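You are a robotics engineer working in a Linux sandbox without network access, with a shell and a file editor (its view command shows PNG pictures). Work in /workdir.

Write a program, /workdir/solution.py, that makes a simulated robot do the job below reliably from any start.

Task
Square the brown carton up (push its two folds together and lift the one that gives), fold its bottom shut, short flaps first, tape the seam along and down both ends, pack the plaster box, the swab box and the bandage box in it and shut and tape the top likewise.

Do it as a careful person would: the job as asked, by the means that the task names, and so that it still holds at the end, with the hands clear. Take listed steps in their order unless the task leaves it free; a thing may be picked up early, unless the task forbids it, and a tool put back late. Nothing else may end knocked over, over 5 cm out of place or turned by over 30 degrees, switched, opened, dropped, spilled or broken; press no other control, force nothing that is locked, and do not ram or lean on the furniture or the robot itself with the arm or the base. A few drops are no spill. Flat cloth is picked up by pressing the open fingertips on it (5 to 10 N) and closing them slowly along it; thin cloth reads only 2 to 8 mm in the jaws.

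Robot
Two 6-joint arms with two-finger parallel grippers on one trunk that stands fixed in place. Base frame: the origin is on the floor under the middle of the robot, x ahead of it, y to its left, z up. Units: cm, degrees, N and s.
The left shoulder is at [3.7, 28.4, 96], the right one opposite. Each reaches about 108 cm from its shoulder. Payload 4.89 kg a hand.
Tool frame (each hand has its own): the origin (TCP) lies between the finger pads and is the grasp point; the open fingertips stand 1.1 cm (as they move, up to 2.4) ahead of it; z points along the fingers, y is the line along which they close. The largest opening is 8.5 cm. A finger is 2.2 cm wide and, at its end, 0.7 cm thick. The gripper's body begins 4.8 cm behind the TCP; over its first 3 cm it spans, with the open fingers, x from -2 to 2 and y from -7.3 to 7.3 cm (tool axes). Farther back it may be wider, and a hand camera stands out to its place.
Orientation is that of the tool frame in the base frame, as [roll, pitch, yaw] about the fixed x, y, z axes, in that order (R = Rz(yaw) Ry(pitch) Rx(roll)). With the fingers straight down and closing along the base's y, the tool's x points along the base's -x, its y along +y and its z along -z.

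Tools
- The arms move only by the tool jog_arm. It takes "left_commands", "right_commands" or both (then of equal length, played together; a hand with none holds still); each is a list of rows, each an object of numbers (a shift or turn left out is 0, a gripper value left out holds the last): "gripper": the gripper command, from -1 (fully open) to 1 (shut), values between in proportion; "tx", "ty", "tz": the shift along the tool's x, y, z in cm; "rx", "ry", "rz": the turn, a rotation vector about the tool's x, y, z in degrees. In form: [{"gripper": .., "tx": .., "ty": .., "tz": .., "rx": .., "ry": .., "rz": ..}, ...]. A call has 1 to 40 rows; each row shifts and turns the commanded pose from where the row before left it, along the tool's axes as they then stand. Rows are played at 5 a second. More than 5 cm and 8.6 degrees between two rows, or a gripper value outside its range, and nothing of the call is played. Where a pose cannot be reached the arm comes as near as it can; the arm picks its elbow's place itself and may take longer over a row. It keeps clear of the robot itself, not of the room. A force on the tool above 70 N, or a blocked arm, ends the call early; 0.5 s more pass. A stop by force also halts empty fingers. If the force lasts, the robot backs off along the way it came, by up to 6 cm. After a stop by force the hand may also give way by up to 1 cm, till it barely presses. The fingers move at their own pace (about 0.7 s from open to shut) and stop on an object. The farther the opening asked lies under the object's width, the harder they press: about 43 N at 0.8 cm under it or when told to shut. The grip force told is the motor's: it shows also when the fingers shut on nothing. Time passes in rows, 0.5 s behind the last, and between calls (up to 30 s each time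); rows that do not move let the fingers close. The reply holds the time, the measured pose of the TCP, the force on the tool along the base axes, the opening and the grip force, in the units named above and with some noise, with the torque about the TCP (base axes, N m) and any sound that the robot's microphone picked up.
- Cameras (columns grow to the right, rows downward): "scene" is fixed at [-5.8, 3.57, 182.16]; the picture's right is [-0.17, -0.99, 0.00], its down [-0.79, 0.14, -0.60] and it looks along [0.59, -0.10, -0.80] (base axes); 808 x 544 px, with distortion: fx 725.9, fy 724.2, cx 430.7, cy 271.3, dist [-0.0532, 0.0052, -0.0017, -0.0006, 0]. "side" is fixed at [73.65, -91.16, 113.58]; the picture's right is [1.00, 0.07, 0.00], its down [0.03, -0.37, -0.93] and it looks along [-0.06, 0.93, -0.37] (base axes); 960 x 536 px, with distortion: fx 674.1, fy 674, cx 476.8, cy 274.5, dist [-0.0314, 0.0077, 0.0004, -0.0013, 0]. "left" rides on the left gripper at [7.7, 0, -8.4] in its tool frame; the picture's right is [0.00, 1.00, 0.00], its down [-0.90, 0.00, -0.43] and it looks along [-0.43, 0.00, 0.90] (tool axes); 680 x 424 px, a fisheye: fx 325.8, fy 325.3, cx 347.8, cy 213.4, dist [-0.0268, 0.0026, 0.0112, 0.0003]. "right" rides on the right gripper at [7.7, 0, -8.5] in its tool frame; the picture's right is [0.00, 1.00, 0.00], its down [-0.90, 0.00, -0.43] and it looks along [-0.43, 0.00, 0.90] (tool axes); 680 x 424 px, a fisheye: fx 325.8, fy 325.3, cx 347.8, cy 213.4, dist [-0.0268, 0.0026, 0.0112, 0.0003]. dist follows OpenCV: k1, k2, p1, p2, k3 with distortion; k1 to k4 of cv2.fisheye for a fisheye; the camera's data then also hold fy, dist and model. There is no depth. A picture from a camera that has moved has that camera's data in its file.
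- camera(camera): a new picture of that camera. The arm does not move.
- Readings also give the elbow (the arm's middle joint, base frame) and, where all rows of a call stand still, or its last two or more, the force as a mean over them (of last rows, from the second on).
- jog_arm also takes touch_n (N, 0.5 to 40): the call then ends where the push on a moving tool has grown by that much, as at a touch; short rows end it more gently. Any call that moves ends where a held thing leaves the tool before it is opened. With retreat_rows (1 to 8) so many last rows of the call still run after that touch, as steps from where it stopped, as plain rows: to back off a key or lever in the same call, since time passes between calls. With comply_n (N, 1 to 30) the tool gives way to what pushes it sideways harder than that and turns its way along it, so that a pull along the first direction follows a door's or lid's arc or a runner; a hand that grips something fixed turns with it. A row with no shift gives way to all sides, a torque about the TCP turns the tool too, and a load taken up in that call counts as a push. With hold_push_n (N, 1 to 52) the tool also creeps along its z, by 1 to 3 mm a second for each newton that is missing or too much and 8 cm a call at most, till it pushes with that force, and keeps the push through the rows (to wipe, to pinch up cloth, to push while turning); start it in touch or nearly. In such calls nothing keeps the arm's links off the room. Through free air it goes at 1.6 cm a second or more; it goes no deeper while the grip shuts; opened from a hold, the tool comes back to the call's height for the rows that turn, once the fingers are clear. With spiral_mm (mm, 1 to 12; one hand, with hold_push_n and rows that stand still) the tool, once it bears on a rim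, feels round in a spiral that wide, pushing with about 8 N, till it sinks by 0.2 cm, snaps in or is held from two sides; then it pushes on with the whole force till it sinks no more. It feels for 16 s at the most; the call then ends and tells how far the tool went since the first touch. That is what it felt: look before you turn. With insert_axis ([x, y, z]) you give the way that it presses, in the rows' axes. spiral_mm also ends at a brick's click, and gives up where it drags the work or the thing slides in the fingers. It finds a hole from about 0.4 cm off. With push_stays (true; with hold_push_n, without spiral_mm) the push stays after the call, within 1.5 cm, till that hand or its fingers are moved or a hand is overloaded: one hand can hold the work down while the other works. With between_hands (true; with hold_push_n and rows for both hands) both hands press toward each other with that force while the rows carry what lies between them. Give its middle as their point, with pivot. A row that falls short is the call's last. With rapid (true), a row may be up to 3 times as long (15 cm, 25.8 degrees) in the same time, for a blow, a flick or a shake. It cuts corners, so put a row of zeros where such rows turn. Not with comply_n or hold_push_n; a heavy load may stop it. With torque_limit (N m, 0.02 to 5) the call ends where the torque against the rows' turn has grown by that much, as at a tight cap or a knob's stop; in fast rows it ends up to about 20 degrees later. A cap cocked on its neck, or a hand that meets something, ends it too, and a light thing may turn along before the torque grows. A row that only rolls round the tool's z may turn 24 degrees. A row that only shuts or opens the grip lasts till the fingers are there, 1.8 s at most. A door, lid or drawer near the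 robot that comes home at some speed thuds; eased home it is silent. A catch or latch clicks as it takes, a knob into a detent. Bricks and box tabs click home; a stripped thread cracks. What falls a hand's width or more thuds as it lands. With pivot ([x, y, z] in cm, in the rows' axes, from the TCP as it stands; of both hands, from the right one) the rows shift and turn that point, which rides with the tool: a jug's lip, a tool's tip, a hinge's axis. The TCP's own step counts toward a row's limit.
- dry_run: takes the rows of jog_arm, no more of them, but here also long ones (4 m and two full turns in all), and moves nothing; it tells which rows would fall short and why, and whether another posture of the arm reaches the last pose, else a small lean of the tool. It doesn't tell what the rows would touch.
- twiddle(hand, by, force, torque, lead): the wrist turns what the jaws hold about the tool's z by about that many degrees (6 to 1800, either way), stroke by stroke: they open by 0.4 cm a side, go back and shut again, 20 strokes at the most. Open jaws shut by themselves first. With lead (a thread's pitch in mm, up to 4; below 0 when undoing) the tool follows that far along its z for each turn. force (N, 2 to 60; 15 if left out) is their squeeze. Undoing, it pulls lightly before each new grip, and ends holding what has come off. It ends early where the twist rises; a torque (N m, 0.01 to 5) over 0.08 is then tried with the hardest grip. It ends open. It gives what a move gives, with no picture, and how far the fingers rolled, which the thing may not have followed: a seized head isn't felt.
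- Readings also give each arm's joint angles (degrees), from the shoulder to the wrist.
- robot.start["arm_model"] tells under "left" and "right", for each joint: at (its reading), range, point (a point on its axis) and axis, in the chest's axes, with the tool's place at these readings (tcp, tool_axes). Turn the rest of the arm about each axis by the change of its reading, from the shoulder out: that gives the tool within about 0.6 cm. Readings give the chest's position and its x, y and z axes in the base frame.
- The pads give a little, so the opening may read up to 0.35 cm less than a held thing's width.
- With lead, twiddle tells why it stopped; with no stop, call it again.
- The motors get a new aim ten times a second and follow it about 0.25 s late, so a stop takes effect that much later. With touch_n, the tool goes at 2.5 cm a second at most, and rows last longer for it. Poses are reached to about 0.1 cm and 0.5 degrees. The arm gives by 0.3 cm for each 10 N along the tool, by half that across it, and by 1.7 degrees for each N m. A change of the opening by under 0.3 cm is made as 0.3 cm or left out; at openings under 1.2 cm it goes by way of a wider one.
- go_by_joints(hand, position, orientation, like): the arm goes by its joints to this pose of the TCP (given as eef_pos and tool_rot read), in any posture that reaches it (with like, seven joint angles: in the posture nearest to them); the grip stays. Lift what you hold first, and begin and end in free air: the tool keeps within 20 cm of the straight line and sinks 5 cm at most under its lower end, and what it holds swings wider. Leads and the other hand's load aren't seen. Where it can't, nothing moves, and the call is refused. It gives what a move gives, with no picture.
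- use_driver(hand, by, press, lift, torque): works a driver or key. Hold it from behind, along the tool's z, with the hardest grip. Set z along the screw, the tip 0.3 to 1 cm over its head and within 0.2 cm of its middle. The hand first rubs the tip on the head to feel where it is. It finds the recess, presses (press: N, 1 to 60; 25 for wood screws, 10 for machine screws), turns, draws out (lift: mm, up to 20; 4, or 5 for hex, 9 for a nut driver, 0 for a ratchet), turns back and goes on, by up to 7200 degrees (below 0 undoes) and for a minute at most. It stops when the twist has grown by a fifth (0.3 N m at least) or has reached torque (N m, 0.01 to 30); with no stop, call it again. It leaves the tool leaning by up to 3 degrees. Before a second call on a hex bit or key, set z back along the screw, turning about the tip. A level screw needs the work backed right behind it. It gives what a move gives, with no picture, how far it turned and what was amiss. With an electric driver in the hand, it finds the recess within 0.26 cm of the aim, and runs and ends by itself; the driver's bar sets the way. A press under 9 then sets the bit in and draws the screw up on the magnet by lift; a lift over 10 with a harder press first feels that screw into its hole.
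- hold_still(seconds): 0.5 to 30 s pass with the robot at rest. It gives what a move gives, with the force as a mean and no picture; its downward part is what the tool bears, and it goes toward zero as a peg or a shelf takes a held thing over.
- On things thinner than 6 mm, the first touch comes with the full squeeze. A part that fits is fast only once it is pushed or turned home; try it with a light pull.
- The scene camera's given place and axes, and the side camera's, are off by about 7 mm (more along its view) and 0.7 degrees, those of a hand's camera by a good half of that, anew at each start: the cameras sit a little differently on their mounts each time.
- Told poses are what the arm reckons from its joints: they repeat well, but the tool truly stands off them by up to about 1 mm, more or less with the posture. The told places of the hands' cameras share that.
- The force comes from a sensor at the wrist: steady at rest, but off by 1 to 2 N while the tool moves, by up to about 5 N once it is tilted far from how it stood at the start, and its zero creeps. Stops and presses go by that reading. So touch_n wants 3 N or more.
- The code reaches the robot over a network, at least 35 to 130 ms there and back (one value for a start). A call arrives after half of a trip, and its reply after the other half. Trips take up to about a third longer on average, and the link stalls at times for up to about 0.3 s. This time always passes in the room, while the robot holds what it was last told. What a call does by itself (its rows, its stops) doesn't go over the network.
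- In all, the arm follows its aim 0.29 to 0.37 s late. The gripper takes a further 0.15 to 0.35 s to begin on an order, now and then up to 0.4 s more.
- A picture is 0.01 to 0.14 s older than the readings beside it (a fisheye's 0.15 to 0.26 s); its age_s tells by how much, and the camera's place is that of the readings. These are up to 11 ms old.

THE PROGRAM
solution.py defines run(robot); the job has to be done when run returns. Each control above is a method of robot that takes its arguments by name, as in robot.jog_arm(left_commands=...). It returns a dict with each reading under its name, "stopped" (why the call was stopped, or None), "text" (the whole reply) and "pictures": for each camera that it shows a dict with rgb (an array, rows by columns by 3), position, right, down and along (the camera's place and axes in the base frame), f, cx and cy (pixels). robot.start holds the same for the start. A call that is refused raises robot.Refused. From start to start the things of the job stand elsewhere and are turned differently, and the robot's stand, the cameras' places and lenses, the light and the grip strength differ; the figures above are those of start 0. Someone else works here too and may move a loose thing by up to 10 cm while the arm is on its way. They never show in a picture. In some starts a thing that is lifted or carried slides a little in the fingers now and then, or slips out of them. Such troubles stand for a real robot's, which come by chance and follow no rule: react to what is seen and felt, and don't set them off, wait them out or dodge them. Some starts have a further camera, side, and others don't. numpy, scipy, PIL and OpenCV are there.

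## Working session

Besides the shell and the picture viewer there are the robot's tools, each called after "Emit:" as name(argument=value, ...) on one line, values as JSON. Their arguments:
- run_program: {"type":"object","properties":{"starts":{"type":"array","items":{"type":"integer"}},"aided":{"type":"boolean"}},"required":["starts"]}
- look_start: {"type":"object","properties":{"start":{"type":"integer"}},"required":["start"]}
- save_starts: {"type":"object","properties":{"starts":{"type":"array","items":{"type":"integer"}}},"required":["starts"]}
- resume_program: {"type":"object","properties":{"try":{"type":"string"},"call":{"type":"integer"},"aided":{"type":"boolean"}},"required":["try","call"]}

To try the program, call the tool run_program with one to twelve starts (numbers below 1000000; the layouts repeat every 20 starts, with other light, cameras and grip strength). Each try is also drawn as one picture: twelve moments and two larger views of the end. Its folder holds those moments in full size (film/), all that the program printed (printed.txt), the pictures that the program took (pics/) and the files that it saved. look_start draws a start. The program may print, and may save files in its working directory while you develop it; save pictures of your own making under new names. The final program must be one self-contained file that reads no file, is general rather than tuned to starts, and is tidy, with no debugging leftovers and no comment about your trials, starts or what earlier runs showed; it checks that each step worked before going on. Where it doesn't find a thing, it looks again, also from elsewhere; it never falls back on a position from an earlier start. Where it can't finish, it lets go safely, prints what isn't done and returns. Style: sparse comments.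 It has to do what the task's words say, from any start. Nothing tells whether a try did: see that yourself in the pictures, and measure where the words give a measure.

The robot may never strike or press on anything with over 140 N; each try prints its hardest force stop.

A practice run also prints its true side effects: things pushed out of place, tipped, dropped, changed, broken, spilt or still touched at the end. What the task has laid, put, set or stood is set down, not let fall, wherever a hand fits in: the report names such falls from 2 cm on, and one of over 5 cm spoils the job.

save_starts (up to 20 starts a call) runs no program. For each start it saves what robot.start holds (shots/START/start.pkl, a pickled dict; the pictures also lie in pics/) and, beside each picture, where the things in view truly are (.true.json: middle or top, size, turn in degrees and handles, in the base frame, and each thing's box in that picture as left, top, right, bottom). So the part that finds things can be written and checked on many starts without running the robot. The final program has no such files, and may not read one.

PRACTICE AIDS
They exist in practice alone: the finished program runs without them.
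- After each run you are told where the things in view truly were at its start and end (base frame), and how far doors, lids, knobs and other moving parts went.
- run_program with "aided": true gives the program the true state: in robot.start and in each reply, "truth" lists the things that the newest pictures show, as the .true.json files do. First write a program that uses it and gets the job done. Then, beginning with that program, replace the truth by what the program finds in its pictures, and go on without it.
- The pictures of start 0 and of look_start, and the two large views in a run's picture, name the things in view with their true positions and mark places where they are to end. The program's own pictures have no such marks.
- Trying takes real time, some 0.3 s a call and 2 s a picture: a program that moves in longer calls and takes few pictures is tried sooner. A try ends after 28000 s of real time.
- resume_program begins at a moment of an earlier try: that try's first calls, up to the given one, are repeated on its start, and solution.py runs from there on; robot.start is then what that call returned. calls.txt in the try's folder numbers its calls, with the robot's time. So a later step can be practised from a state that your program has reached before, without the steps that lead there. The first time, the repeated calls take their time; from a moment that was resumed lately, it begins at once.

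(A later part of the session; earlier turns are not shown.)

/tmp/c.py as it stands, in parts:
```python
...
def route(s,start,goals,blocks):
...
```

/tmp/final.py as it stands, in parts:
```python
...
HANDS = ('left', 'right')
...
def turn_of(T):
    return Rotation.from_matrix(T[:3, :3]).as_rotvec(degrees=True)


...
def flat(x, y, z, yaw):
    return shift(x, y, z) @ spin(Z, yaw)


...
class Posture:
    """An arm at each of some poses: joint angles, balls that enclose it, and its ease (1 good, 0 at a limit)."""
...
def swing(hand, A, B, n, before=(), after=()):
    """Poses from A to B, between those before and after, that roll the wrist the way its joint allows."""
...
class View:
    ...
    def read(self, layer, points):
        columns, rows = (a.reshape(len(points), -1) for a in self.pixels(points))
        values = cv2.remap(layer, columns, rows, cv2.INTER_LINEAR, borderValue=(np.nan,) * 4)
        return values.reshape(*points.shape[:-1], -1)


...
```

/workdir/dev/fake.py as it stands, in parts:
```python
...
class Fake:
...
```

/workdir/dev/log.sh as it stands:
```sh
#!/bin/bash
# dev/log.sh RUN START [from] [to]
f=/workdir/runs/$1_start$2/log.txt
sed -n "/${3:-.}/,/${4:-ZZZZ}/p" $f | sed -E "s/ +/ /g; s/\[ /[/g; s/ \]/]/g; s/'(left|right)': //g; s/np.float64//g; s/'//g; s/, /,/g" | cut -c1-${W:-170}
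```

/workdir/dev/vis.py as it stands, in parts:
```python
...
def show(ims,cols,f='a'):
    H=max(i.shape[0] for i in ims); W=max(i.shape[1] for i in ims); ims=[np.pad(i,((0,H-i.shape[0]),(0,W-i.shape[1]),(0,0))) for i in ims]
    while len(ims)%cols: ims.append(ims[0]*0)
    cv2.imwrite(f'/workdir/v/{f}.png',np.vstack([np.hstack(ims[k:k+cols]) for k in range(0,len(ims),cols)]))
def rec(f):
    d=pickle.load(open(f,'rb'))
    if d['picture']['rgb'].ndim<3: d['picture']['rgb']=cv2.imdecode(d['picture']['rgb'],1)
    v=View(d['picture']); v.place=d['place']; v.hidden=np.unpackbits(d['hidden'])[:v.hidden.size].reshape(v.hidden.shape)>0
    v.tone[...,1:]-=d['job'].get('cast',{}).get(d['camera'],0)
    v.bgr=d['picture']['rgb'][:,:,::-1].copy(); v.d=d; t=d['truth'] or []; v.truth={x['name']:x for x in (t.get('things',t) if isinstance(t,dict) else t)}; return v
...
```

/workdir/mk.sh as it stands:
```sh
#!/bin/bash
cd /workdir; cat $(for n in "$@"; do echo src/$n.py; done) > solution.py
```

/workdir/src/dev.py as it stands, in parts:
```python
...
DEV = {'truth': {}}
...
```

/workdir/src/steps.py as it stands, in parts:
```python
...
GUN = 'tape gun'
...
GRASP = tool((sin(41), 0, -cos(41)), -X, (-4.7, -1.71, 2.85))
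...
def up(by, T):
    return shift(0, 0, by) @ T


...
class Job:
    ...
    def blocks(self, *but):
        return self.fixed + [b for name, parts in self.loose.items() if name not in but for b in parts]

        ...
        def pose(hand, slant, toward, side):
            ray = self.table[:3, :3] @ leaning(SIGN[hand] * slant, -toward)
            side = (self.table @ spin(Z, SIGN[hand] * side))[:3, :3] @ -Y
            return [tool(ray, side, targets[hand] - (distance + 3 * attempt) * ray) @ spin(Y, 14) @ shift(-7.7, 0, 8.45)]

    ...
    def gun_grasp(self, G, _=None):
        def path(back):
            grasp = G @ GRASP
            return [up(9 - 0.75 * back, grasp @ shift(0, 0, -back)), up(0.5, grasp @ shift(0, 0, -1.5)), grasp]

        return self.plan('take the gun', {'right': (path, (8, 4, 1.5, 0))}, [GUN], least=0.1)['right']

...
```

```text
truly, parts that move: brown carton back bottom flap turns from 90 (shut) to 0 (open) degrees: 0 at the start, -3.2 to 90.3 on the way, 90.3 at the end; brown carton front bottom flap turns from 90 (shut) to 0 (open) degrees: 0 at the start, -1.4 to 90.5 on the way, 90.3 at the end; brown carton left bottom flap turns from 90 (shut) to 0 (open) degrees: 0 at the start, 0 to 101.2 on the way, 90 at the end; brown carton right bottom flap turns from 90 (shut) to 0 (open) degrees: -0 at the start, -0 to 93.2 on the way, 90 at the end; brown carton back wall turns from 90 (shut) to 0 (open) degrees: 178 at the start, 45.4 to 178 on the way, 89.9 at the end; brown carton left wall turns from 90 (shut) to 0 (open) degrees: 2 at the start, 2 to 134.6 on the way, 90.1 at the end; brown carton right wall turns from 90 (shut) to 0 (open) degrees: 2 at the start, 2 to 134.6 on the way, 90.1 at the end; brown carton back top flap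 turns from 90 (shut) to 0 (open) degrees: 0 at the start, 0 to 2.5 on the way, 2.4 at the end
k 8 tilt 46 from [ 24. -12.  18.] to {} None

start 81: the program ran to its end; ended at 200 s after 67 calls; force stops 0; side effects: carton back bottom is still touched; carton front bottom is still touched; picture: runs/048_start81/film.png
truly, at the start (base frame, cm): brown carton middle [52.7, -5.6, 72.2], turned -51.0 degrees; plaster box middle [29.4, 8.2, 73.6], turned 31.0 degrees; brown carton inside top [49.4, -8.2, 79.8], turned -51.0 degrees; swab box middle [42.2, 13.5, 73.9], turned 50.0 degrees; bandage box middle [49.4, 22.9, 73.8], turned 48.0 degrees; brown carton back wall middle [62.0, -17.3, 73.1], turned to 178.0 degrees (shut 90.0, open 0.0); brown carton right wall middle [64.2, -20.1, 72.4], turned to 2.0 degrees (shut 90.0, open 0.0); brown carton back top flap middle [68.8, -11.9, 73.1], turned to 0.0 degrees (shut 90.0, open 0.0); brown carton right top flap middle [70.7, -14.9, 72.4], turned to -0.0 degrees (shut 90.0, open 0.0); brown carton back bottom flap middle [55.3, -22.7, 73.1], turned to 0.0 degrees (shut 90.0, open 0.0); brown carton right bottom flap middle [57.8, -25.2, 72.4], turned to -0.0 degrees (shut 90.0, open 0.0); carton leaflet middle [81.4, 2.8, 85.3], turned -43.0 degrees; brown carton front top flap middle [59.4, -0.2, 72.2], turned to 0.0 degrees (shut 90.0, open 0.0); brown carton front bottom flap middle [45.9, -11.0, 72.2], turned to 0.0 degrees (shut 90.0, open 0.0); brown carton left wall middle [50.5, -2.8, 72.8], turned to 2.0 degrees (shut 90.0, open 0.0); brown carton left top flap middle [57.0, 2.3, 72.8], turned to 0.0 degrees (shut 90.0, open 0.0)
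truly, at the end (base frame, cm): brown carton middle [53.2, -19.6, 84.4], turned -34.0 degrees; plaster box middle [29.4, 8.2, 73.6], turned 31.0 degrees; brown carton inside top [57.5, -13.3, 88.6], turned -34.0 degrees; swab box middle [42.2, 13.5, 73.9], turned 50.0 degrees; bandage box middle [49.4, 22.9, 73.8], turned 48.0 degrees; brown carton left bottom flap middle [51.4, -9.0, 88.8], turned to 90.0 degrees (shut 90.0, open 0.0); brown carton back bottom flap middle [59.5, -9.9, 89.2], turned to 90.3 degrees (shut 90.0, open 0.0); brown carton front bottom flap middle [55.4, -16.5, 89.2], turned to 90.3 degrees (shut 90.0, open 0.0); brown carton left wall middle [48.2, -6.9, 84.4], turned to 90.8 degrees (shut 90.0, open 0.0); brown carton back wall middle [61.7, -6.8, 84.4], turned to 89.2 degrees (shut 90.0, open 0.0); brown carton right bottom flap middle [63.5, -17.4, 88.8], turned to 90.0 degrees (shut 90.0, open 0.0); brown carton left top flap middle [48.2, -6.9, 76.1], turned to -0.0 degrees (shut 90.0, open 0.0); brown carton back top flap middle [61.6, -6.9, 75.8], turned to 2.2 degrees (shut 90.0, open 0.0); brown carton front top flap middle [53.2, -19.6, 75.8], turned to 0.2 degrees (shut 90.0, open 0.0); brown carton right wall middle [66.7, -19.5, 84.4], turned to 90.8 degrees (shut 90.0, open 0.0); brown carton right top flap middle [66.7, -19.5, 76.2], turned to -0.0 degrees (shut 90.0, open 0.0)
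truly, parts that move: brown carton back wall turns from 90 (shut) to 0 (open) degrees: 178 at the start, 45.4 to 178 on the way, 89.2 at the end; brown carton right wall turns from 90 (shut) to 0 (open) degrees: 2 at the start, 2 to 134.6 on the way, 90.8 at the end; brown carton back top flap turns from 90 (shut) to 0 (open) degrees: 0 at the start, -0.4 to 2.2 on the way, 2.2 at the end; brown carton right top flap turns from 90 (shut) to 0 (open) degrees: -0 at the start, -0 to -0 on the way, -0 at the end; brown carton back bottom flap turns from 90 (shut) to 0 (open) degrees: 0 at the start, -1.5 to 90.3 on the way, 90.3 at the end; brown carton right bottom flap turns from 90 (shut) to 0 (open) degrees: -0 at the start, -0 to 92.8 on the way, 90 at the end; brown carton front top flap turns from 90 (shut) to 0 (open) degrees: 0 at the start, 0 to 2.1 on the way, 0.2 at the end; brown carton front bottom flap turns from 90 (shut) to 0 (open) degrees: 0 at the start, -1.3 to 90.4 on the way, 90.3 at the end
k 8 tilt 46 from [25. -8. 18.] to {} None

start 82: the program ran to its end; ended at 208 s after 73 calls; force stops 0; side effects: carton back bottom is still touched; carton front bottom is still touched; picture: runs/048_start82/film.png
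truly, at the start (base frame, cm): brown carton middle [65.0, -7.1, 72.2], turned -45.0 degrees; plaster box middle [43.1, 3.3, 73.6], turned -44.0 degrees; brown carton inside top [62.0, -10.1, 79.8], turned -45.0 degrees; swab box middle [52.0, 8.6, 73.9], turned 106.0 degrees; bandage box middle [60.0, 17.1, 73.8], turned -28.0 degrees; brown carton back bottom flap middle [69.5, -23.8, 73.1], turned to 0.0 degrees (shut 90.0, open 0.0); brown carton right bottom flap middle [72.3, -26.0, 72.4], turned to -0.0 degrees (shut 90.0, open 0.0); brown carton back wall middle [75.6, -17.7, 73.1], turned to 178.0 degrees (shut 90.0, open 0.0); brown carton right wall middle [78.1, -20.2, 72.4], turned to 2.0 degrees (shut 90.0, open 0.0); brown carton front bottom flap middle [58.9, -13.2, 72.2], turned to 0.0 degrees (shut 90.0, open 0.0); brown carton left bottom flap middle [56.7, -10.5, 72.8], turned to 0.0 degrees (shut 90.0, open 0.0); brown carton back top flap middle [81.7, -11.6, 73.1], turned to 0.0 degrees (shut 90.0, open 0.0); brown carton right top flap middle [83.9, -14.4, 72.4], turned to -0.0 degrees (shut 90.0, open 0.0); brown carton left wall middle [62.5, -4.6, 72.8], turned to 2.0 degrees (shut 90.0, open 0.0); brown carton front top flap middle [71.1, -1.0, 72.2], turned to 0.0 degrees (shut 90.0, open 0.0); brown carton left top flap middle [68.4, 1.2, 72.8], turned to 0.0 degrees (shut 90.0, open 0.0)
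truly, at the end (base frame, cm): brown carton middle [55.5, -17.2, 84.4], turned -45.0 degrees; plaster box middle [43.1, 3.3, 73.6], turned -44.0 degrees; brown carton inside top [61.0, -11.8, 88.6], turned -45.0 degrees; swab box middle [52.0, 8.6, 73.9], turned 106.0 degrees; bandage box middle [60.0, 17.1, 73.8], turned -28.0 degrees; brown carton left bottom flap middle [55.8, -6.7, 88.8], turned to 90.0 degrees (shut 90.0, open 0.0); brown carton front bottom flap middle [58.2, -14.5, 89.2], turned to 90.3 degrees (shut 90.0, open 0.0); brown carton back bottom flap middle [63.8, -9.2, 89.2], turned to 90.3 degrees (shut 90.0, open 0.0); brown carton left wall middle [53.1, -3.9, 84.4], turned to 89.2 degrees (shut 90.0, open 0.0); brown carton back wall middle [66.5, -6.5, 84.4], turned to 90.8 degrees (shut 90.0, open 0.0); brown carton right bottom flap middle [66.3, -17.0, 88.8], turned to 90.0 degrees (shut 90.0, open 0.0); brown carton left top flap middle [53.1, -3.9, 76.1], turned to 0.0 degrees (shut 90.0, open 0.0); brown carton back top flap middle [66.4, -6.6, 75.8], turned to 3.2 degrees (shut 90.0, open 0.0); brown carton right wall middle [69.0, -19.7, 84.4], turned to 89.2 degrees (shut 90.0, open 0.0); brown carton front top flap middle [55.6, -17.1, 75.8], turned to 1.4 degrees (shut 90.0, open 0.0); brown carton right top flap middle [68.9, -19.7, 76.1], turned to -0.0 degrees (shut 90.0, open 0.0)
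truly, parts that move: brown carton back bottom flap turns from 90 (shut) to 0 (open) degrees: 0 at the start, -3.1 to 90.3 on the way, 90.3 at the end; brown carton right bottom flap turns from 90 (shut) to 0 (open) degrees: -0 at the start, -0 to 97.5 on the way, 90 at the end; brown carton back wall turns from 90 (shut) to 0 (open) degrees: 178 at the start, 45.4 to 178 on the way, 90.8 at the end; brown carton right wall turns from 90 (shut) to 0 (open) degrees: 2 at the start, 2 to 134.6 on the way, 89.2 at the end; brown carton front bottom flap turns from 90 (shut) to 0 (open) degrees: 0 at the start, -1.4 to 90.9 on the way, 90.3 at the end; brown carton left bottom flap turns from 90 (shut) to 0 (open) degrees: 0 at the start, 0 to 99.6 on the way, 90 at the end; brown carton back top flap turns from 90 (shut) to 0 (open) degrees: 0 at the start, 0 to 3.2 on the way, 3.2 at the end; brown carton right top flap turns from 90 (shut) to 0 (open) degrees: -0 at the start, -0 to -0 on the way, -0 at the end
k 8 tilt 46 from [ 25. -11.  19.] to {} None

start 86: the program ran to its end; ended at 190 s after 65 calls; force stops 0; side effects: carton back bottom is still touched; carton front bottom is still touched; picture: runs/048_start86/film.png
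truly, at the start (base frame, cm): brown carton middle [71.4, -2.4, 72.2], turned -50.0 degrees; plaster box middle [41.8, 16.6, 73.6], turned -44.0 degrees; brown carton inside top [68.2, -5.1, 79.8], turned -50.0 degrees; swab box middle [49.7, 25.5, 73.9], turned -54.0 degrees; bandage box middle [64.3, 27.5, 73.8], turned -132.0 degrees; brown carton back bottom flap middle [74.4, -19.5, 73.1], turned to 0.0 degrees (shut 90.0, open 0.0); brown carton right bottom flap middle [76.9, -21.9, 72.4], turned to -0.0 degrees (shut 90.0, open 0.0); brown carton back wall middle [81.0, -14.0, 73.1], turned to 178.0 degrees (shut 90.0, open 0.0); brown carton front bottom flap middle [64.8, -8.0, 72.2], turned to 0.0 degrees (shut 90.0, open 0.0); brown carton right wall middle [83.3, -16.7, 72.4], turned to 2.0 degrees (shut 90.0, open 0.0); brown carton left bottom flap middle [62.8, -5.0, 72.8], turned to 0.0 degrees (shut 90.0, open 0.0); brown carton left wall middle [69.2, 0.3, 72.8], turned to 2.0 degrees (shut 90.0, open 0.0); brown carton back top flap middle [87.6, -8.4, 73.1], turned to 0.0 degrees (shut 90.0, open 0.0); brown carton right top flap middle [89.6, -11.4, 72.4], turned to -0.0 degrees (shut 90.0, open 0.0); brown carton front top flap middle [78.1, 3.1, 72.2], turned to 0.0 degrees (shut 90.0, open 0.0); brown carton left top flap middle [75.5, 5.5, 72.8], turned to 0.0 degrees (shut 90.0, open 0.0)
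truly, at the end (base frame, cm): brown carton middle [60.4, -9.1, 84.4], turned -43.0 degrees; plaster box middle [41.8, 16.6, 73.6], turned -44.0 degrees; brown carton inside top [65.6, -3.5, 88.6], turned -43.0 degrees; swab box middle [49.7, 25.5, 73.9], turned -54.0 degrees; bandage box middle [64.3, 27.5, 73.8], turned -132.0 degrees; brown carton left bottom flap middle [60.3, 1.2, 88.8], turned to 89.7 degrees (shut 90.0, open 0.0); brown carton front bottom flap middle [63.0, -6.3, 89.2], turned to 90.0 degrees (shut 90.0, open 0.0); brown carton back bottom flap middle [68.6, -1.0, 89.2], turned to 90.0 degrees (shut 90.0, open 0.0); brown carton left wall middle [57.6, 3.9, 84.4], turned to 87.9 degrees (shut 90.0, open 0.0); brown carton back wall middle [71.2, 1.8, 84.4], turned to 92.1 degrees (shut 90.0, open 0.0); brown carton right bottom flap middle [71.3, -8.5, 88.8], turned to 89.7 degrees (shut 90.0, open 0.0); brown carton left top flap middle [57.6, 3.9, 76.1], turned to -0.0 degrees (shut 90.0, open 0.0); brown carton right wall middle [74.1, -11.2, 84.4], turned to 87.9 degrees (shut 90.0, open 0.0); brown carton front top flap middle [60.5, -9.1, 75.8], turned to 0.7 degrees (shut 90.0, open 0.0); brown carton back top flap middle [71.1, 1.7, 75.8], turned to 3.1 degrees (shut 90.0, open 0.0); brown carton right top flap middle [74.1, -11.2, 76.2], turned to -0.0 degrees (shut 90.0, open 0.0)
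truly, parts that move: brown carton back bottom flap turns from 90 (shut) to 0 (open) degrees: 0 at the start, -1.8 to 90 on the way, 90 at the end; brown carton right bottom flap turns from 90 (shut) to 0 (open) degrees: -0 at the start, -0 to 98 on the way, 89.7 at the end; brown carton back wall turns from 90 (shut) to 0 (open) degrees: 178 at the start, 45.3 to 178 on the way, 92.1 at the end; brown carton front bottom flap turns from 90 (shut) to 0 (open) degrees: 0 at the start, -1.4 to 90.8 on the way, 90 at the end; brown carton right wall turns from 90 (shut) to 0 (open) degrees: 2 at the start, 2 to 134.7 on the way, 87.9 at the end; brown carton left bottom flap turns from 90 (shut) to 0 (open) degrees: 0 at the start, 0 to 100.5 on the way, 89.7 at the end; brown carton left wall turns from 90 (shut) to 0 (open) degrees: 2 at the start, 2 to 134.7 on the way, 87.9 at the end; brown carton back top flap turns from 90 (shut) to 0 (open) degrees: 0 at the start, 0 to 3.1 on the way, 3.1 at the end
k 8 tilt 46 from [25. -9. 18.] to {} None

start 90: the program ran to its end; ended at 189 s after 65 calls; force stops 0; side effects: carton back bottom is still touched; carton front bottom is still touched; picture: runs/048_start90/film.png
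truly, at the start (base frame, cm): brown carton middle [65.0, 0.0, 72.2], turned -45.0 degrees; plaster box middle [41.9, 10.7, 73.6], turned 55.0 degrees; brown carton inside top [62.0, -3.0, 79.8], turned -45.0 degrees; swab box middle [47.2, 21.5, 73.9], turned -86.0 degrees; bandage box middle [55.5, 26.5, 73.8], turned -45.0 degrees; brown carton back bottom flap middle [69.5, -16.7, 73.1], turned to 0.0 degrees (shut 90.0, open 0.0); brown carton back wall middle [75.6, -10.6, 73.1], turned to 178.0 degrees (shut 90.0, open 0.0); brown carton right bottom flap middle [72.3, -18.9, 72.4], turned to -0.0 degrees (shut 90.0, open 0.0); brown carton front bottom flap middle [58.9, -6.1, 72.2], turned to 0.0 degrees (shut 90.0, open 0.0); brown carton left bottom flap middle [56.7, -3.4, 72.8], turned to 0.0 degrees (shut 90.0, open 0.0); brown carton right wall middle [78.1, -13.1, 72.4], turned to 2.0 degrees (shut 90.0, open 0.0); brown carton left wall middle [62.5, 2.5, 72.8], turned to 2.0 degrees (shut 90.0, open 0.0); brown carton back top flap middle [81.7, -4.5, 73.1], turned to 0.0 degrees (shut 90.0, open 0.0); brown carton right top flap middle [83.9, -7.3, 72.4], turned to -0.0 degrees (shut 90.0, open 0.0); brown carton front top flap middle [71.1, 6.1, 72.2], turned to 0.0 degrees (shut 90.0, open 0.0); brown carton left top flap middle [68.4, 8.3, 72.8], turned to 0.0 degrees (shut 90.0, open 0.0)
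truly, at the end (base frame, cm): brown carton middle [59.8, -12.1, 84.4], turned -36.0 degrees; plaster box middle [41.9, 10.7, 73.6], turned 55.0 degrees; brown carton inside top [64.3, -5.8, 88.6], turned -36.0 degrees; swab box middle [47.2, 21.5, 73.9], turned -86.0 degrees; bandage box middle [55.5, 26.5, 73.8], turned -45.0 degrees; brown carton left bottom flap middle [58.4, -1.7, 88.8], turned to 89.7 degrees (shut 90.0, open 0.0); brown carton front bottom flap middle [62.1, -9.0, 89.2], turned to 90.0 degrees (shut 90.0, open 0.0); brown carton back bottom flap middle [66.9, -2.9, 89.2], turned to 89.4 degrees (shut 90.0, open 0.0); brown carton left wall middle [55.4, 0.6, 84.4], turned to 88.6 degrees (shut 90.0, open 0.0); brown carton back wall middle [69.1, 0.2, 84.4], turned to 91.4 degrees (shut 90.0, open 0.0); brown carton right bottom flap middle [70.5, -10.2, 88.8], turned to 89.7 degrees (shut 90.0, open 0.0); brown carton left top flap middle [55.4, 0.6, 76.1], turned to -0.0 degrees (shut 90.0, open 0.0); brown carton back top flap middle [69.0, 0.1, 75.8], turned to 2.4 degrees (shut 90.0, open 0.0); brown carton front top flap middle [59.9, -12.0, 75.8], turned to 1.2 degrees (shut 90.0, open 0.0); brown carton right wall middle [73.5, -12.5, 84.4], turned to 88.6 degrees (shut 90.0, open 0.0); brown carton right top flap middle [73.5, -12.5, 76.2], turned to -0.0 degrees (shut 90.0, open 0.0)
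truly, parts that move: brown carton back bottom flap turns from 90 (shut) to 0 (open) degrees: 0 at the start, -4 to 89.4 on the way, 89.4 at the end; brown carton back wall turns from 90 (shut) to 0 (open) degrees: 178 at the start, 45.3 to 178 on the way, 91.4 at the end; brown carton right bottom flap turns from 90 (shut) to 0 (open) degrees: -0 at the start, -0 to 92.6 on the way, 89.7 at the end; brown carton front bottom flap turns from 90 (shut) to 0 (open) degrees: 0 at the start, -1.1 to 90.5 on the way, 90 at the end; brown carton left bottom flap turns from 90 (shut) to 0 (open) degrees: 0 at the start, 0 to 99.7 on the way, 89.7 at the end; brown carton right wall turns from 90 (shut) to 0 (open) degrees: 2 at the start, 2 to 134.7 on the way, 88.6 at the end; brown carton left wall turns from 90 (shut) to 0 (open) degrees: 2 at the start, 2 to 134.7 on the way, 88.6 at the end; brown carton back top flap turns from 90 (shut) to 0 (open) degrees: 0 at the start, -0.3 to 3 on the way, 2.4 at the end
k 8 tilt 46 from [26. -9. 18.] to {} None

start 91: the program ran to its end; ended at 192 s after 66 calls; force stops 0; side effects: carton back bottom is still touched; carton front bottom is still touched; picture: runs/048_start91/film.png
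truly, at the start (base frame, cm): brown carton middle [68.1, -10.5, 72.2], turned -45.0 degrees; plaster box middle [41.5, 4.3, 73.6], turned 129.0 degrees; brown carton inside top [65.1, -13.5, 79.8], turned -45.0 degrees; swab box middle [45.9, 14.4, 73.9], turned -44.0 degrees; bandage box middle [60.9, 18.6, 73.8], turned -77.0 degrees; brown carton left bottom flap middle [59.8, -13.8, 72.8], turned to 0.0 degrees (shut 90.0, open 0.0); brown carton front bottom flap middle [62.0, -16.6, 72.2], turned to 0.0 degrees (shut 90.0, open 0.0); brown carton left top flap middle [71.5, -2.2, 72.8], turned to 0.0 degrees (shut 90.0, open 0.0); brown carton back bottom flap middle [72.6, -27.2, 73.1], turned to 0.0 degrees (shut 90.0, open 0.0); brown carton left wall middle [65.6, -8.0, 72.8], turned to 2.0 degrees (shut 90.0, open 0.0); carton leaflet middle [86.5, 2.9, 85.3], turned -43.0 degrees; brown carton right bottom flap middle [75.3, -29.4, 72.4], turned to -0.0 degrees (shut 90.0, open 0.0); brown carton front top flap middle [74.2, -4.4, 72.2], turned to 0.0 degrees (shut 90.0, open 0.0); brown carton back wall middle [78.7, -21.1, 73.1], turned to 178.0 degrees (shut 90.0, open 0.0); brown carton right wall middle [81.2, -23.6, 72.4], turned to 2.0 degrees (shut 90.0, open 0.0); brown carton back top flap middle [84.8, -15.0, 73.1], turned to 0.0 degrees (shut 90.0, open 0.0)
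truly, at the end (base frame, cm): brown carton middle [58.8, -18.3, 84.4], turned -32.0 degrees; plaster box middle [41.5, 4.3, 73.6], turned 129.0 degrees; brown carton inside top [62.9, -11.7, 88.6], turned -32.0 degrees; swab box middle [45.9, 14.4, 73.9], turned -44.0 degrees; bandage box middle [60.9, 18.6, 73.8], turned -77.0 degrees; brown carton left bottom flap middle [56.6, -7.7, 88.8], turned to 90.0 degrees (shut 90.0, open 0.0); brown carton back bottom flap middle [64.8, -8.3, 89.2], turned to 90.3 degrees (shut 90.0, open 0.0); brown carton front bottom flap middle [60.8, -15.0, 89.2], turned to 90.3 degrees (shut 90.0, open 0.0); brown carton left wall middle [53.3, -5.8, 84.4], turned to 90.7 degrees (shut 90.0, open 0.0); brown carton back wall middle [66.8, -5.1, 84.4], turned to 89.3 degrees (shut 90.0, open 0.0); brown carton right bottom flap middle [69.0, -15.6, 88.8], turned to 90.0 degrees (shut 90.0, open 0.0); brown carton left top flap middle [53.3, -5.8, 76.1], turned to 0.0 degrees (shut 90.0, open 0.0); brown carton back top flap middle [66.7, -5.2, 75.8], turned to 2.3 degrees (shut 90.0, open 0.0); brown carton right wall middle [72.3, -17.6, 84.4], turned to 90.7 degrees (shut 90.0, open 0.0); brown carton front top flap middle [58.9, -18.2, 75.8], turned to 1.1 degrees (shut 90.0, open 0.0); brown carton right top flap middle [72.3, -17.6, 76.2], turned to -0.0 degrees (shut 90.0, open 0.0)
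truly, parts that move: brown carton left bottom flap turns from 90 (shut) to 0 (open) degrees: 0 at the start, 0 to 101.5 on the way, 90 at the end; brown carton front bottom flap turns from 90 (shut) to 0 (open) degrees: 0 at the start, -1.4 to 90.6 on the way, 90.3 at the end; brown carton left top flap turns from 90 (shut) to 0 (open) degrees: 0 at the start, 0 to 0 on the way, 0 at the end; brown carton back bottom flap turns from 90 (shut) to 0 (open) degrees: 0 at the start, -4.1 to 90.3 on the way, 90.3 at the end; brown carton left wall turns from 90 (shut) to 0 (open) degrees: 2 at the start, 2 to 134.9 on the way, 90.7 at the end; brown carton right bottom flap turns from 90 (shut) to 0 (open) degrees: -0 at the start, -0 to 93.9 on the way, 90 at the end; brown carton front top flap turns from 90 (shut) to 0 (open) degrees: 0 at the start, -1.4 to 2.3 on the way, 1.1 at the end; brown carton back wall turns from 90 (shut) to 0 (open) degrees: 178 at the start, 45.1 to 178 on the way, 89.3 at the end
k 8 tilt 46 from [24. -8. 19.] to {} None

start 93: the program ran to its end; ended at 186 s after 65 calls; force stops 0; side effects: carton back bottom is still touched; carton front bottom is still touched; picture: runs/048_start93/film.png
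truly, at the start (base frame, cm): brown carton middle [65.0, -7.1, 72.2], turned -45.0 degrees; plaster box middle [42.1, 6.0, 73.6], turned -45.0 degrees; brown carton inside top [62.0, -10.1, 79.8], turned -45.0 degrees; swab box middle [48.8, 12.7, 73.9], turned -45.0 degrees; bandage box middle [58.8, 17.6, 73.8], turned 11.0 degrees; brown carton back bottom flap middle [69.5, -23.8, 73.1], turned to 0.0 degrees (shut 90.0, open 0.0); brown carton right bottom flap middle [72.3, -26.0, 72.4], turned to -0.0 degrees (shut 90.0, open 0.0); brown carton front bottom flap middle [58.9, -13.2, 72.2], turned to 0.0 degrees (shut 90.0, open 0.0); brown carton back wall middle [75.6, -17.7, 73.1], turned to 178.0 degrees (shut 90.0, open 0.0); brown carton left bottom flap middle [56.7, -10.5, 72.8], turned to 0.0 degrees (shut 90.0, open 0.0); brown carton right wall middle [78.1, -20.2, 72.4], turned to 2.0 degrees (shut 90.0, open 0.0); brown carton left wall middle [62.5, -4.6, 72.8], turned to 2.0 degrees (shut 90.0, open 0.0); brown carton back top flap middle [81.7, -11.6, 73.1], turned to 0.0 degrees (shut 90.0, open 0.0); brown carton right top flap middle [83.9, -14.4, 72.4], turned to -0.0 degrees (shut 90.0, open 0.0); brown carton front top flap middle [71.1, -1.0, 72.2], turned to 0.0 degrees (shut 90.0, open 0.0); brown carton left top flap middle [68.4, 1.2, 72.8], turned to 0.0 degrees (shut 90.0, open 0.0)
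truly, at the end (base frame, cm): brown carton middle [58.7, -17.7, 84.4], turned -35.0 degrees; plaster box middle [42.1, 6.0, 73.6], turned -45.0 degrees; brown carton inside top [63.1, -11.4, 88.6], turned -35.0 degrees; swab box middle [48.8, 12.7, 73.9], turned -45.0 degrees; bandage box middle [58.8, 17.6, 73.8], turned 11.0 degrees; brown carton left bottom flap middle [57.0, -7.2, 88.8], turned to 89.8 degrees (shut 90.0, open 0.0); brown carton back bottom flap middle [65.3, -8.2, 89.2], turned to 90.1 degrees (shut 90.0, open 0.0); brown carton front bottom flap middle [60.9, -14.6, 89.2], turned to 90.1 degrees (shut 90.0, open 0.0); brown carton left wall middle [53.9, -5.0, 84.4], turned to 90.0 degrees (shut 90.0, open 0.0); brown carton back wall middle [67.5, -5.1, 84.4], turned to 90.0 degrees (shut 90.0, open 0.0); brown carton right bottom flap middle [69.1, -15.6, 88.8], turned to 89.8 degrees (shut 90.0, open 0.0); brown carton left top flap middle [53.9, -5.0, 76.1], turned to -0.0 degrees (shut 90.0, open 0.0); brown carton back top flap middle [67.4, -5.2, 75.8], turned to 2.5 degrees (shut 90.0, open 0.0); brown carton front top flap middle [58.8, -17.6, 75.8], turned to 1.6 degrees (shut 90.0, open 0.0); brown carton right wall middle [72.3, -17.8, 84.4], turned to 90.0 degrees (shut 90.0, open 0.0); brown carton right top flap middle [72.2, -17.8, 76.2], turned to -0.0 degrees (shut 90.0, open 0.0)
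truly, parts that move: brown carton back bottom flap turns from 90 (shut) to 0 (open) degrees: 0 at the start, -2.5 to 90.1 on the way, 90.1 at the end; brown carton right bottom flap turns from 90 (shut) to 0 (open) degrees: -0 at the start, -0 to 93.1 on the way, 89.8 at the end; brown carton front bottom flap turns from 90 (shut) to 0 (open) degrees: 0 at the start, -1.4 to 90.5 on the way, 90.1 at the end; brown carton back wall turns from 90 (shut) to 0 (open) degrees: 178 at the start, 45.6 to 178 on the way, 90 at the end; brown carton left bottom flap turns from 90 (shut) to 0 (open) degrees: 0 at the start, 0 to 100.4 on the way, 89.8 at the end; brown carton right wall turns from 90 (shut) to 0 (open) degrees: 2 at the start, 2 to 134.4 on the way, 90 at the end; brown carton left wall turns from 90 (shut) to 0 (open) degrees: 2 at the start, 2 to 134.4 on the way, 90 at the end; brown carton back top flap turns from 90 (shut) to 0 (open) degrees: 0 at the start, 0 to 2.5 on the way, 2.5 at the end
k 8 tilt 46 from [ 25. -10.  18.] to [ 25.6 -14.8   2.9] 0

start 96: the program ran to its end; ended at 187 s after 66 calls; force stops 0; side effects: carton back bottom is still touched; carton front bottom is still touched; picture: runs/048_start96/film.png
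truly, at the start (base frame, cm): brown carton middle [68.6, -3.6, 72.2], turned -45.0 degrees; plaster box middle [44.0, 6.9, 73.6], turned -9.0 degrees; brown carton inside top [65.6, -6.5, 79.8], turned -45.0 degrees; swab box middle [50.3, 18.5, 73.9], turned -106.0 degrees; bandage box middle [57.3, 27.4, 73.8], turned -122.0 degrees; brown carton left bottom flap middle [60.2, -6.9, 72.8], turned to 0.0 degrees (shut 90.0, open 0.0); brown carton front bottom flap middle [62.5, -9.7, 72.2], turned to 0.0 degrees (shut 90.0, open 0.0); brown carton left wall middle [66.1, -1.1, 72.8], turned to 2.0 degrees (shut 90.0, open 0.0); brown carton back bottom flap middle [73.1, -20.3, 73.1], turned to 0.0 degrees (shut 90.0, open 0.0); brown carton right bottom flap middle [75.8, -22.5, 72.4], turned to -0.0 degrees (shut 90.0, open 0.0); brown carton back wall middle [79.2, -14.2, 73.1], turned to 178.0 degrees (shut 90.0, open 0.0); brown carton left top flap middle [71.9, 4.8, 72.8], turned to 0.0 degrees (shut 90.0, open 0.0); brown carton front top flap middle [74.7, 2.5, 72.2], turned to 0.0 degrees (shut 90.0, open 0.0); brown carton right wall middle [81.7, -16.7, 72.4], turned to 2.0 degrees (shut 90.0, open 0.0); brown carton back top flap middle [85.3, -8.0, 73.1], turned to 0.0 degrees (shut 90.0, open 0.0)
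truly, at the end (base frame, cm): brown carton middle [62.7, -15.1, 84.4], turned -37.0 degrees; plaster box middle [44.0, 6.9, 73.6], turned -9.0 degrees; brown carton inside top [67.3, -9.0, 88.6], turned -37.0 degrees; swab box middle [50.3, 18.5, 73.9], turned -106.0 degrees; bandage box middle [57.3, 27.4, 73.8], turned -122.0 degrees; brown carton left bottom flap middle [61.4, -4.5, 88.8], turned to 90.0 degrees (shut 90.0, open 0.0); brown carton front bottom flap middle [65.0, -12.1, 89.2], turned to 90.3 degrees (shut 90.0, open 0.0); brown carton back bottom flap middle [69.6, -5.8, 89.2], turned to 90.3 degrees (shut 90.0, open 0.0); brown carton left wall middle [58.4, -2.2, 84.4], turned to 90.3 degrees (shut 90.0, open 0.0); brown carton back wall middle [71.9, -2.8, 84.4], turned to 89.7 degrees (shut 90.0, open 0.0); brown carton right bottom flap middle [73.2, -13.4, 88.8], turned to 90.0 degrees (shut 90.0, open 0.0); brown carton left top flap middle [58.4, -2.2, 76.1], turned to -0.0 degrees (shut 90.0, open 0.0); brown carton right wall middle [76.3, -15.7, 84.4], turned to 90.3 degrees (shut 90.0, open 0.0); brown carton front top flap middle [62.8, -15.1, 75.8], turned to 1.1 degrees (shut 90.0, open 0.0); brown carton back top flap middle [71.8, -2.9, 75.8], turned to 2.6 degrees (shut 90.0, open 0.0); brown carton right top flap middle [76.2, -15.7, 76.1], turned to -0.0 degrees (shut 90.0, open 0.0)
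truly, parts that move: brown carton left bottom flap turns from 90 (shut) to 0 (open) degrees: 0 at the start, 0 to 98.9 on the way, 90 at the end; brown carton front bottom flap turns from 90 (shut) to 0 (open) degrees: 0 at the start, -1.4 to 90.7 on the way, 90.3 at the end; brown carton left wall turns from 90 (shut) to 0 (open) degrees: 2 at the start, 2 to 134.3 on the way, 90.3 at the end; brown carton back bottom flap turns from 90 (shut) to 0 (open) degrees: 0 at the start, -1.5 to 90.3 on the way, 90.3 at the end; brown carton right bottom flap turns from 90 (shut) to 0 (open) degrees: -0 at the start, -0 to 97.9 on the way, 90 at the end; brown carton back wall turns from 90 (shut) to 0 (open) degrees: 178 at the start, 45.7 to 178 on the way, 89.7 at the end; brown carton left top flap turns from 90 (shut) to 0 (open) degrees: 0 at the start, 0 to 0 on the way, -0 at the end; brown carton front top flap turns from 90 (shut) to 0 (open) degrees: 0 at the start, 0 to 2.6 on the way, 1.1 at the end
k 8 tilt 46 from [ 26. -10.  18.] to {} None
```

```bash
cd /workdir; W=200 dev/log.sh 048 83 "shut " | grep -v "STATE\|moved" | head -20; echo; W=200 dev/log.sh 048 103 "shut " | grep -v "STATE\|moved" | head -24; python3 - <<'EOF'
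exec(open('dev/vis.py').read())
ims=[]
for s in (80,81,82,86,90,91,93,96):
    v=rec(sorted(glob.glob(f'runs/048_start{s}/view_*.pkl'))[-2]); ims.append(v.bgr[20:300,160:540])
show(ims,4)
EOF
```

```text
[shut 0.08] t=177.8 | l [-4.05 -0.1 18.77] F [4.5 0.2 19.2] g 8.67 | r [6.79 -8.17 24.52] F [0.8 -0.2 -0.1] g 0.0
SEE #15 carton at [-7. -14.3] 46 err [0.25 -0.01] -0.9 [(capped,0.52)] capped 90 backB=90 frontB=90 leftB=90 rightB=90 rightW=91
SEE #15 carton at [-7. -14.3] 46 err [0.25 -0.06] -0.9 0 seam 0 backB=90 frontB=90 leftB=90 rightB=90 rightW=91
SEE #16 red tape gun at [33.7 -4.1] 82 err [0.2 -0.19] 0.2 0.45 
SEE #17 red tape gun at [33.7 -4.5] 81 err [-0.12 -0.27] -0.2 1.0 
plan take the gun 0.34 {(0,),None}
short time: 194.6
left_eef_pos: [36.53,-12.28,90.7]
left_tool_rot: [-179.3,35.6,135.7]
left_ft_force: [2.4,-2.3,19.0]
left_still pressing with: 20
left_ft_torque: [-0.13,0.19,0.0]
left_finger_gap: 8
SEE #18 red tape gun at [33.5 -4.7] 81 err [-0.34 -0.07] -0.2 1.0 
SEE #19 red tape gun at [33.7 -4.2] 82 err [0.17 -0.18] 0.2 0.45 
SEE #20 red tape gun at [33.7 -4.3] 81 err [0.06 -0.19] 0.0 1.0 
plan take the gun 0.37 {(0,),None}
short time: 216.3
left_eef_pos: [36.51,-12.26,90.7]
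left_tool_rot: [-179.4,35.5,135.6]

[shut 0.06] t=173.3 | l [-4.07 -0.09 18.75] F [3.3 2. 19.3] g 8.68 | r [6.8 -8.19 24.5] F [-0.1 -0.6 -0.6] g 0.0
SEE #15 carton at [-7.2 -13.9] 43 err [0.23 0.03] -2.5 [(capped,0.55)] capped 90 backB=90 backT=2 frontB=90 frontT=2 leftB=90 rightB=90 rightW=90
SEE #15 carton at [-7. -14.1] 45 err [0.22 -0.22] -0.7 0 seam 0 backB=90 backT=2 frontB=90 frontT=2 leftB=90 rightB=90 rightW=90
SEE #16 red tape gun at [33.6 -4.2] 81 err [0.06 -0.16] 0.0 0.45 
SEE #17 red tape gun at [33.6 -4.5] 81 err [-0.22 -0.23] -0.2 1.0 
plan take the gun 0.32 {(0,),None}
short time: 189.4
left_eef_pos: [36.98,-12.44,90.73]
left_tool_rot: [-179.3,35.7,135.9]
left_ft_force: [0.7,0.9,19.4]
left_still pressing with: 20
left_ft_torque: [-0.33,0.29,-0.1]
left_finger_gap: 
SEE #18 red tape gun at [33.4 -4.8] 81 err [-0.53 -0.08] -0.2 1.0 
SEE #19 red tape gun at [33.6 -4.2] 81 err [0.09 -0.2] 0.0 0.45 
SEE #20 red tape gun at [33.6 -4.4] 81 err [-0.08 -0.16] 0.0 1.0 
plan take the gun 0.35 {(0,),None}
short time: 210.0
left_eef_pos: [36.98,-12.44,90.73]
left_tool_rot: [-179.4,35.6,135.8]
left_ft_force: [1.0,1.1,19.5]
left_still pressing with: 20
left_ft_torque: [-0.3,0.29,-0.11]
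left_finger_gap: 
```

View /workdir/v/a.png

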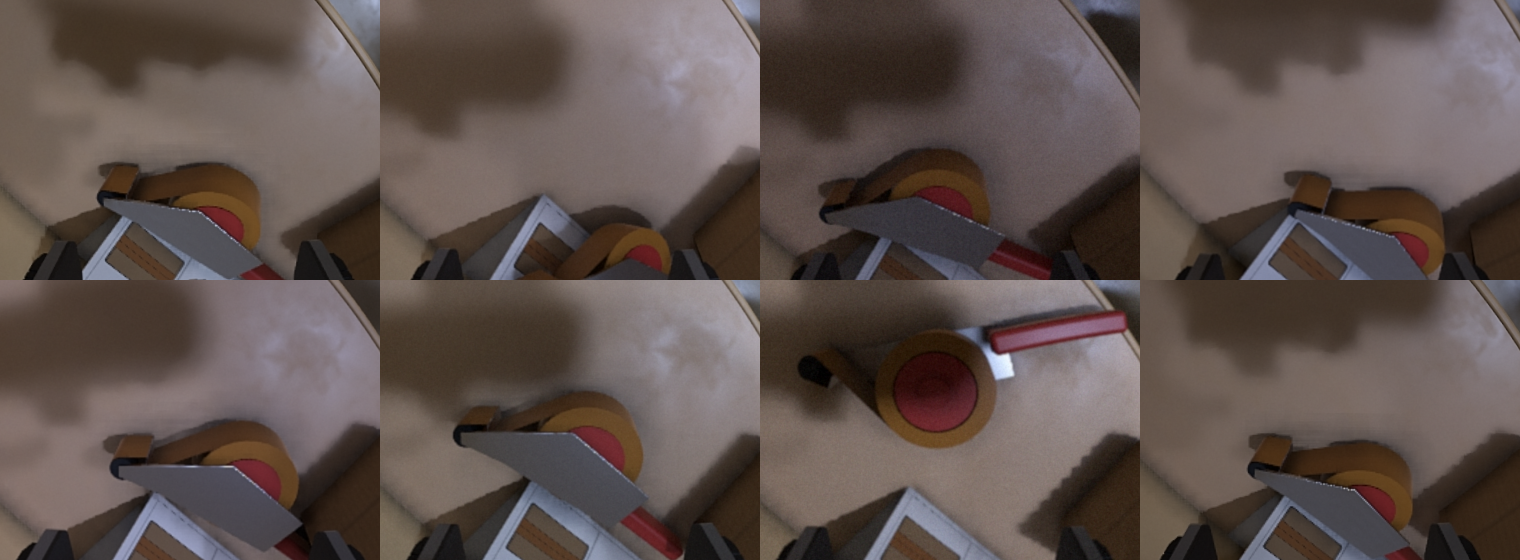

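```bash
cd /workdir && cat > /tmp/lib.py <<'EOF'
import sys,pickle,glob; sys.path.insert(0,'/workdir/dev')
from fake import *
exec(''.join(open(f'/workdir/src/{n}.py').read() for n in ('core','eyes','steps','dev')))
note=probe=report=lambda *a,**k:None
def load(run,k):
    job=DEV['job']=Job(Fake(3)); d=pickle.load(open(f'/workdir/runs/{run}/view_{k:03d}.pkl','rb')); vars(job).update(d['job'])
    for h in HANDS:
        T=d['poses'][h]; job.arms.aim[h]=T; job.arms.last[h+'_eef_pos']=T[:3,3]; job.arms.last[h+'_tool_rot']=Rotation.from_matrix(T[:3,:3]).as_euler('xyz',degrees=True)
    return job,d
EOF
cat > /tmp/a.py <<'EOF'
exec(open('/tmp/lib.py').read())
job,d=load('048_start103',17); job2,d2=load('048_start103',18)
path=job.gun_grasp(job2.places[GUN])
P=Posture('right',path); print(P.q.round(), P.ease)
print('aim',path[0][:3,3],'reached',d2['poses']['right'][:3,3], turn_of(inv(path[0])@d2['poses']['right']))
print(Posture('right',[d2['poses']['right']]).q.round())
w,p=job.arms.route(job.arms.aim,{'right':path[0]},job.blocks()); P=Posture('right',p['right']); print(w); print(P.q.round()[::2]); print(P.ease)
EOF
python3 /tmp/a.py; grep -v "^left_\|STATE\|moved\|^SEE #[0-9]* red\|^plan take" runs/048_start103/log.txt | sed -n '/shut 0/,$p' | cut -c1-150 | head -30
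```

```text
[[-59.  18. 160. 207.  60. -42.]
 [-61.  47. 160. 235.  59. -44.]
 [-59.  51. 157. 237.  60. -42.]] [0.32 0.33 0.6 ]
aim [ 45.13 -57.82  83.83] reached [ 44.83 -58.04  84.82] [-0.53  1.4  -0.03]
[[-60.  12. 159. 198.  60. -43.]]
0.0
[[-64. -20. 133. 114.  67. -63.]
 [-64. -20. 133. 114.  67. -63.]
 [-64. -19. 138. 124.  65. -60.]
 [-64. -18. 144. 135.  64. -57.]
 [-63. -14. 149. 149.  62. -54.]
 [-62.  -7. 154. 165.  61. -50.]
 [-61.   3. 157. 184.  60. -46.]
 [-59.  18. 160. 207.  60. -42.]
 [-59.  18. 160. 207.  60. -42.]]
[1.56 1.56 1.56 1.47 1.38 1.29 1.21 1.12 1.04 0.96 0.89 0.73 0.56 0.42 0.32 0.32 0.32 0.32]
[shut 0.06] t=173.3   | l [-4.07 -0.09 18.75] F [ 3.3  2.  19.3] g 8.68 | r [ 6.8  -8.19 24.5 ] F [-0.1 -0.6 -0.6] g 0.0
SEE #15 carton at [ -7.2 -13.9] 43 err [0.23 0.03] -2.5 [('capped', 0.55)] capped 90 backB=90 backT=2 frontB=90 frontT=2 leftB=90 rightB=90 rightW=90
SEE #15 carton at [ -7.  -14.1] 45 err [ 0.22 -0.22] -0.7 0 seam 0 backB=90 backT=2 frontB=90 frontT=2 leftB=90 rightB=90 rightW=90
short time: 189.4
short time: 210.0
short time: 230.3
SEE #26 carton at [ -7.2 -14. ] 45 err [ 0.16 -0.1 ] -0.9 [('capped', 0.56)] capped 90 backB=90 backT=2 frontB=90 leftB=90 rightB=90 rightW=90
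SEE #26 carton at [ -7.1 -14.1] 45 err [ 0.16 -0.2 ] -1.2 0 seam 0 backB=90 backT=2 frontB=90 leftB=90 rightB=90 rightW=90
short time: 260.9
short time: 281.4
short time: 302.3
SEE #37 carton at [ -7.2 -14.1] 45 err [ 0.1  -0.14] -1.2 [('capped', 0.55)] capped 90 backB=90 backT=2 frontB=90 leftB=90 rightB=90 rightW=90
SEE #37 carton at [ -7.2 -14.1] 44 err [ 0.1  -0.14] -1.7 0 seam 0 backB=90 backT=2 frontB=90 leftB=90 rightB=90 rightW=90
short time: 332.5
short time: 352.9
short time: 373.5
SEE #48 carton at [ -7.2 -14.1] 45 err [ 0.14 -0.17] -0.9 [('capped', 0.56)] capped 90 backB=90 backT=2 frontB=90 leftB=90 rightB=90 rightW=90
SEE #48 carton at [ -7.2 -14.1] 45 err [ 0.14 -0.17] -0.9 0 seam 0 backB=90 backT=2 frontB=90 leftB=90 rightB=90 rightW=90
short time: 403.9
short time: 424.1
short time: 444.7
[failed] t=458.6   | l [-5.19 -0.06 18.71] F [ 0.6  1.3 19.7] g 8.76 | r [ 29.82 -28.64  24.97] F [ 0.3  0.1 -1.4] g 8.53
FAILED
```

```bash
cd /workdir && cat > src/t9.py <<'EOF'


def run(robot):
    job = restore(robot, '/workdir/runs/048_start103/view_018.pkl')
    G = job.places[GUN]
    start = job.arms.pose('right')
    for dv, yaw, h in ((0, 0, 9), (0, 0, 5), (0, 0, 0), (2, 0, 5), (4, 0, 5), (0, 20, 5), (0, -20, 5), (0, -40, 5)):
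        T = up(h, G @ flat(dv, 0, 0, yaw) @ GRASP)
        rows, A = [], start
        for B in swing('right', start, T, 8):
            D = inv(A) @ B; A = B
            rows.append(dict(zip(('tx', 'ty', 'tz', 'rx', 'ry', 'rz'), map(float, [*D[:3, 3], *turn_of(D)]))))
        print(dv, yaw, h, Posture('right', [T]).q[0].round(), robot.dry_run(right_commands=rows)['text'][:260].replace('\n', ' '))
EOF
./mk.sh core eyes steps dev t9; sed -n '/def restore/,$p' src/dev.py; cat > src/t0.py <<'EOF'


def restore(robot, path):
    import pickle
    job = DEV['job'] = Job(robot)
    vars(job).update(pickle.load(open(path, 'rb'))['job'])
    for h in job.held:
        job.arms.holding.add(h)
    return job
EOF
./mk.sh core eyes steps dev t0 t9
```

```text
(no output)
```

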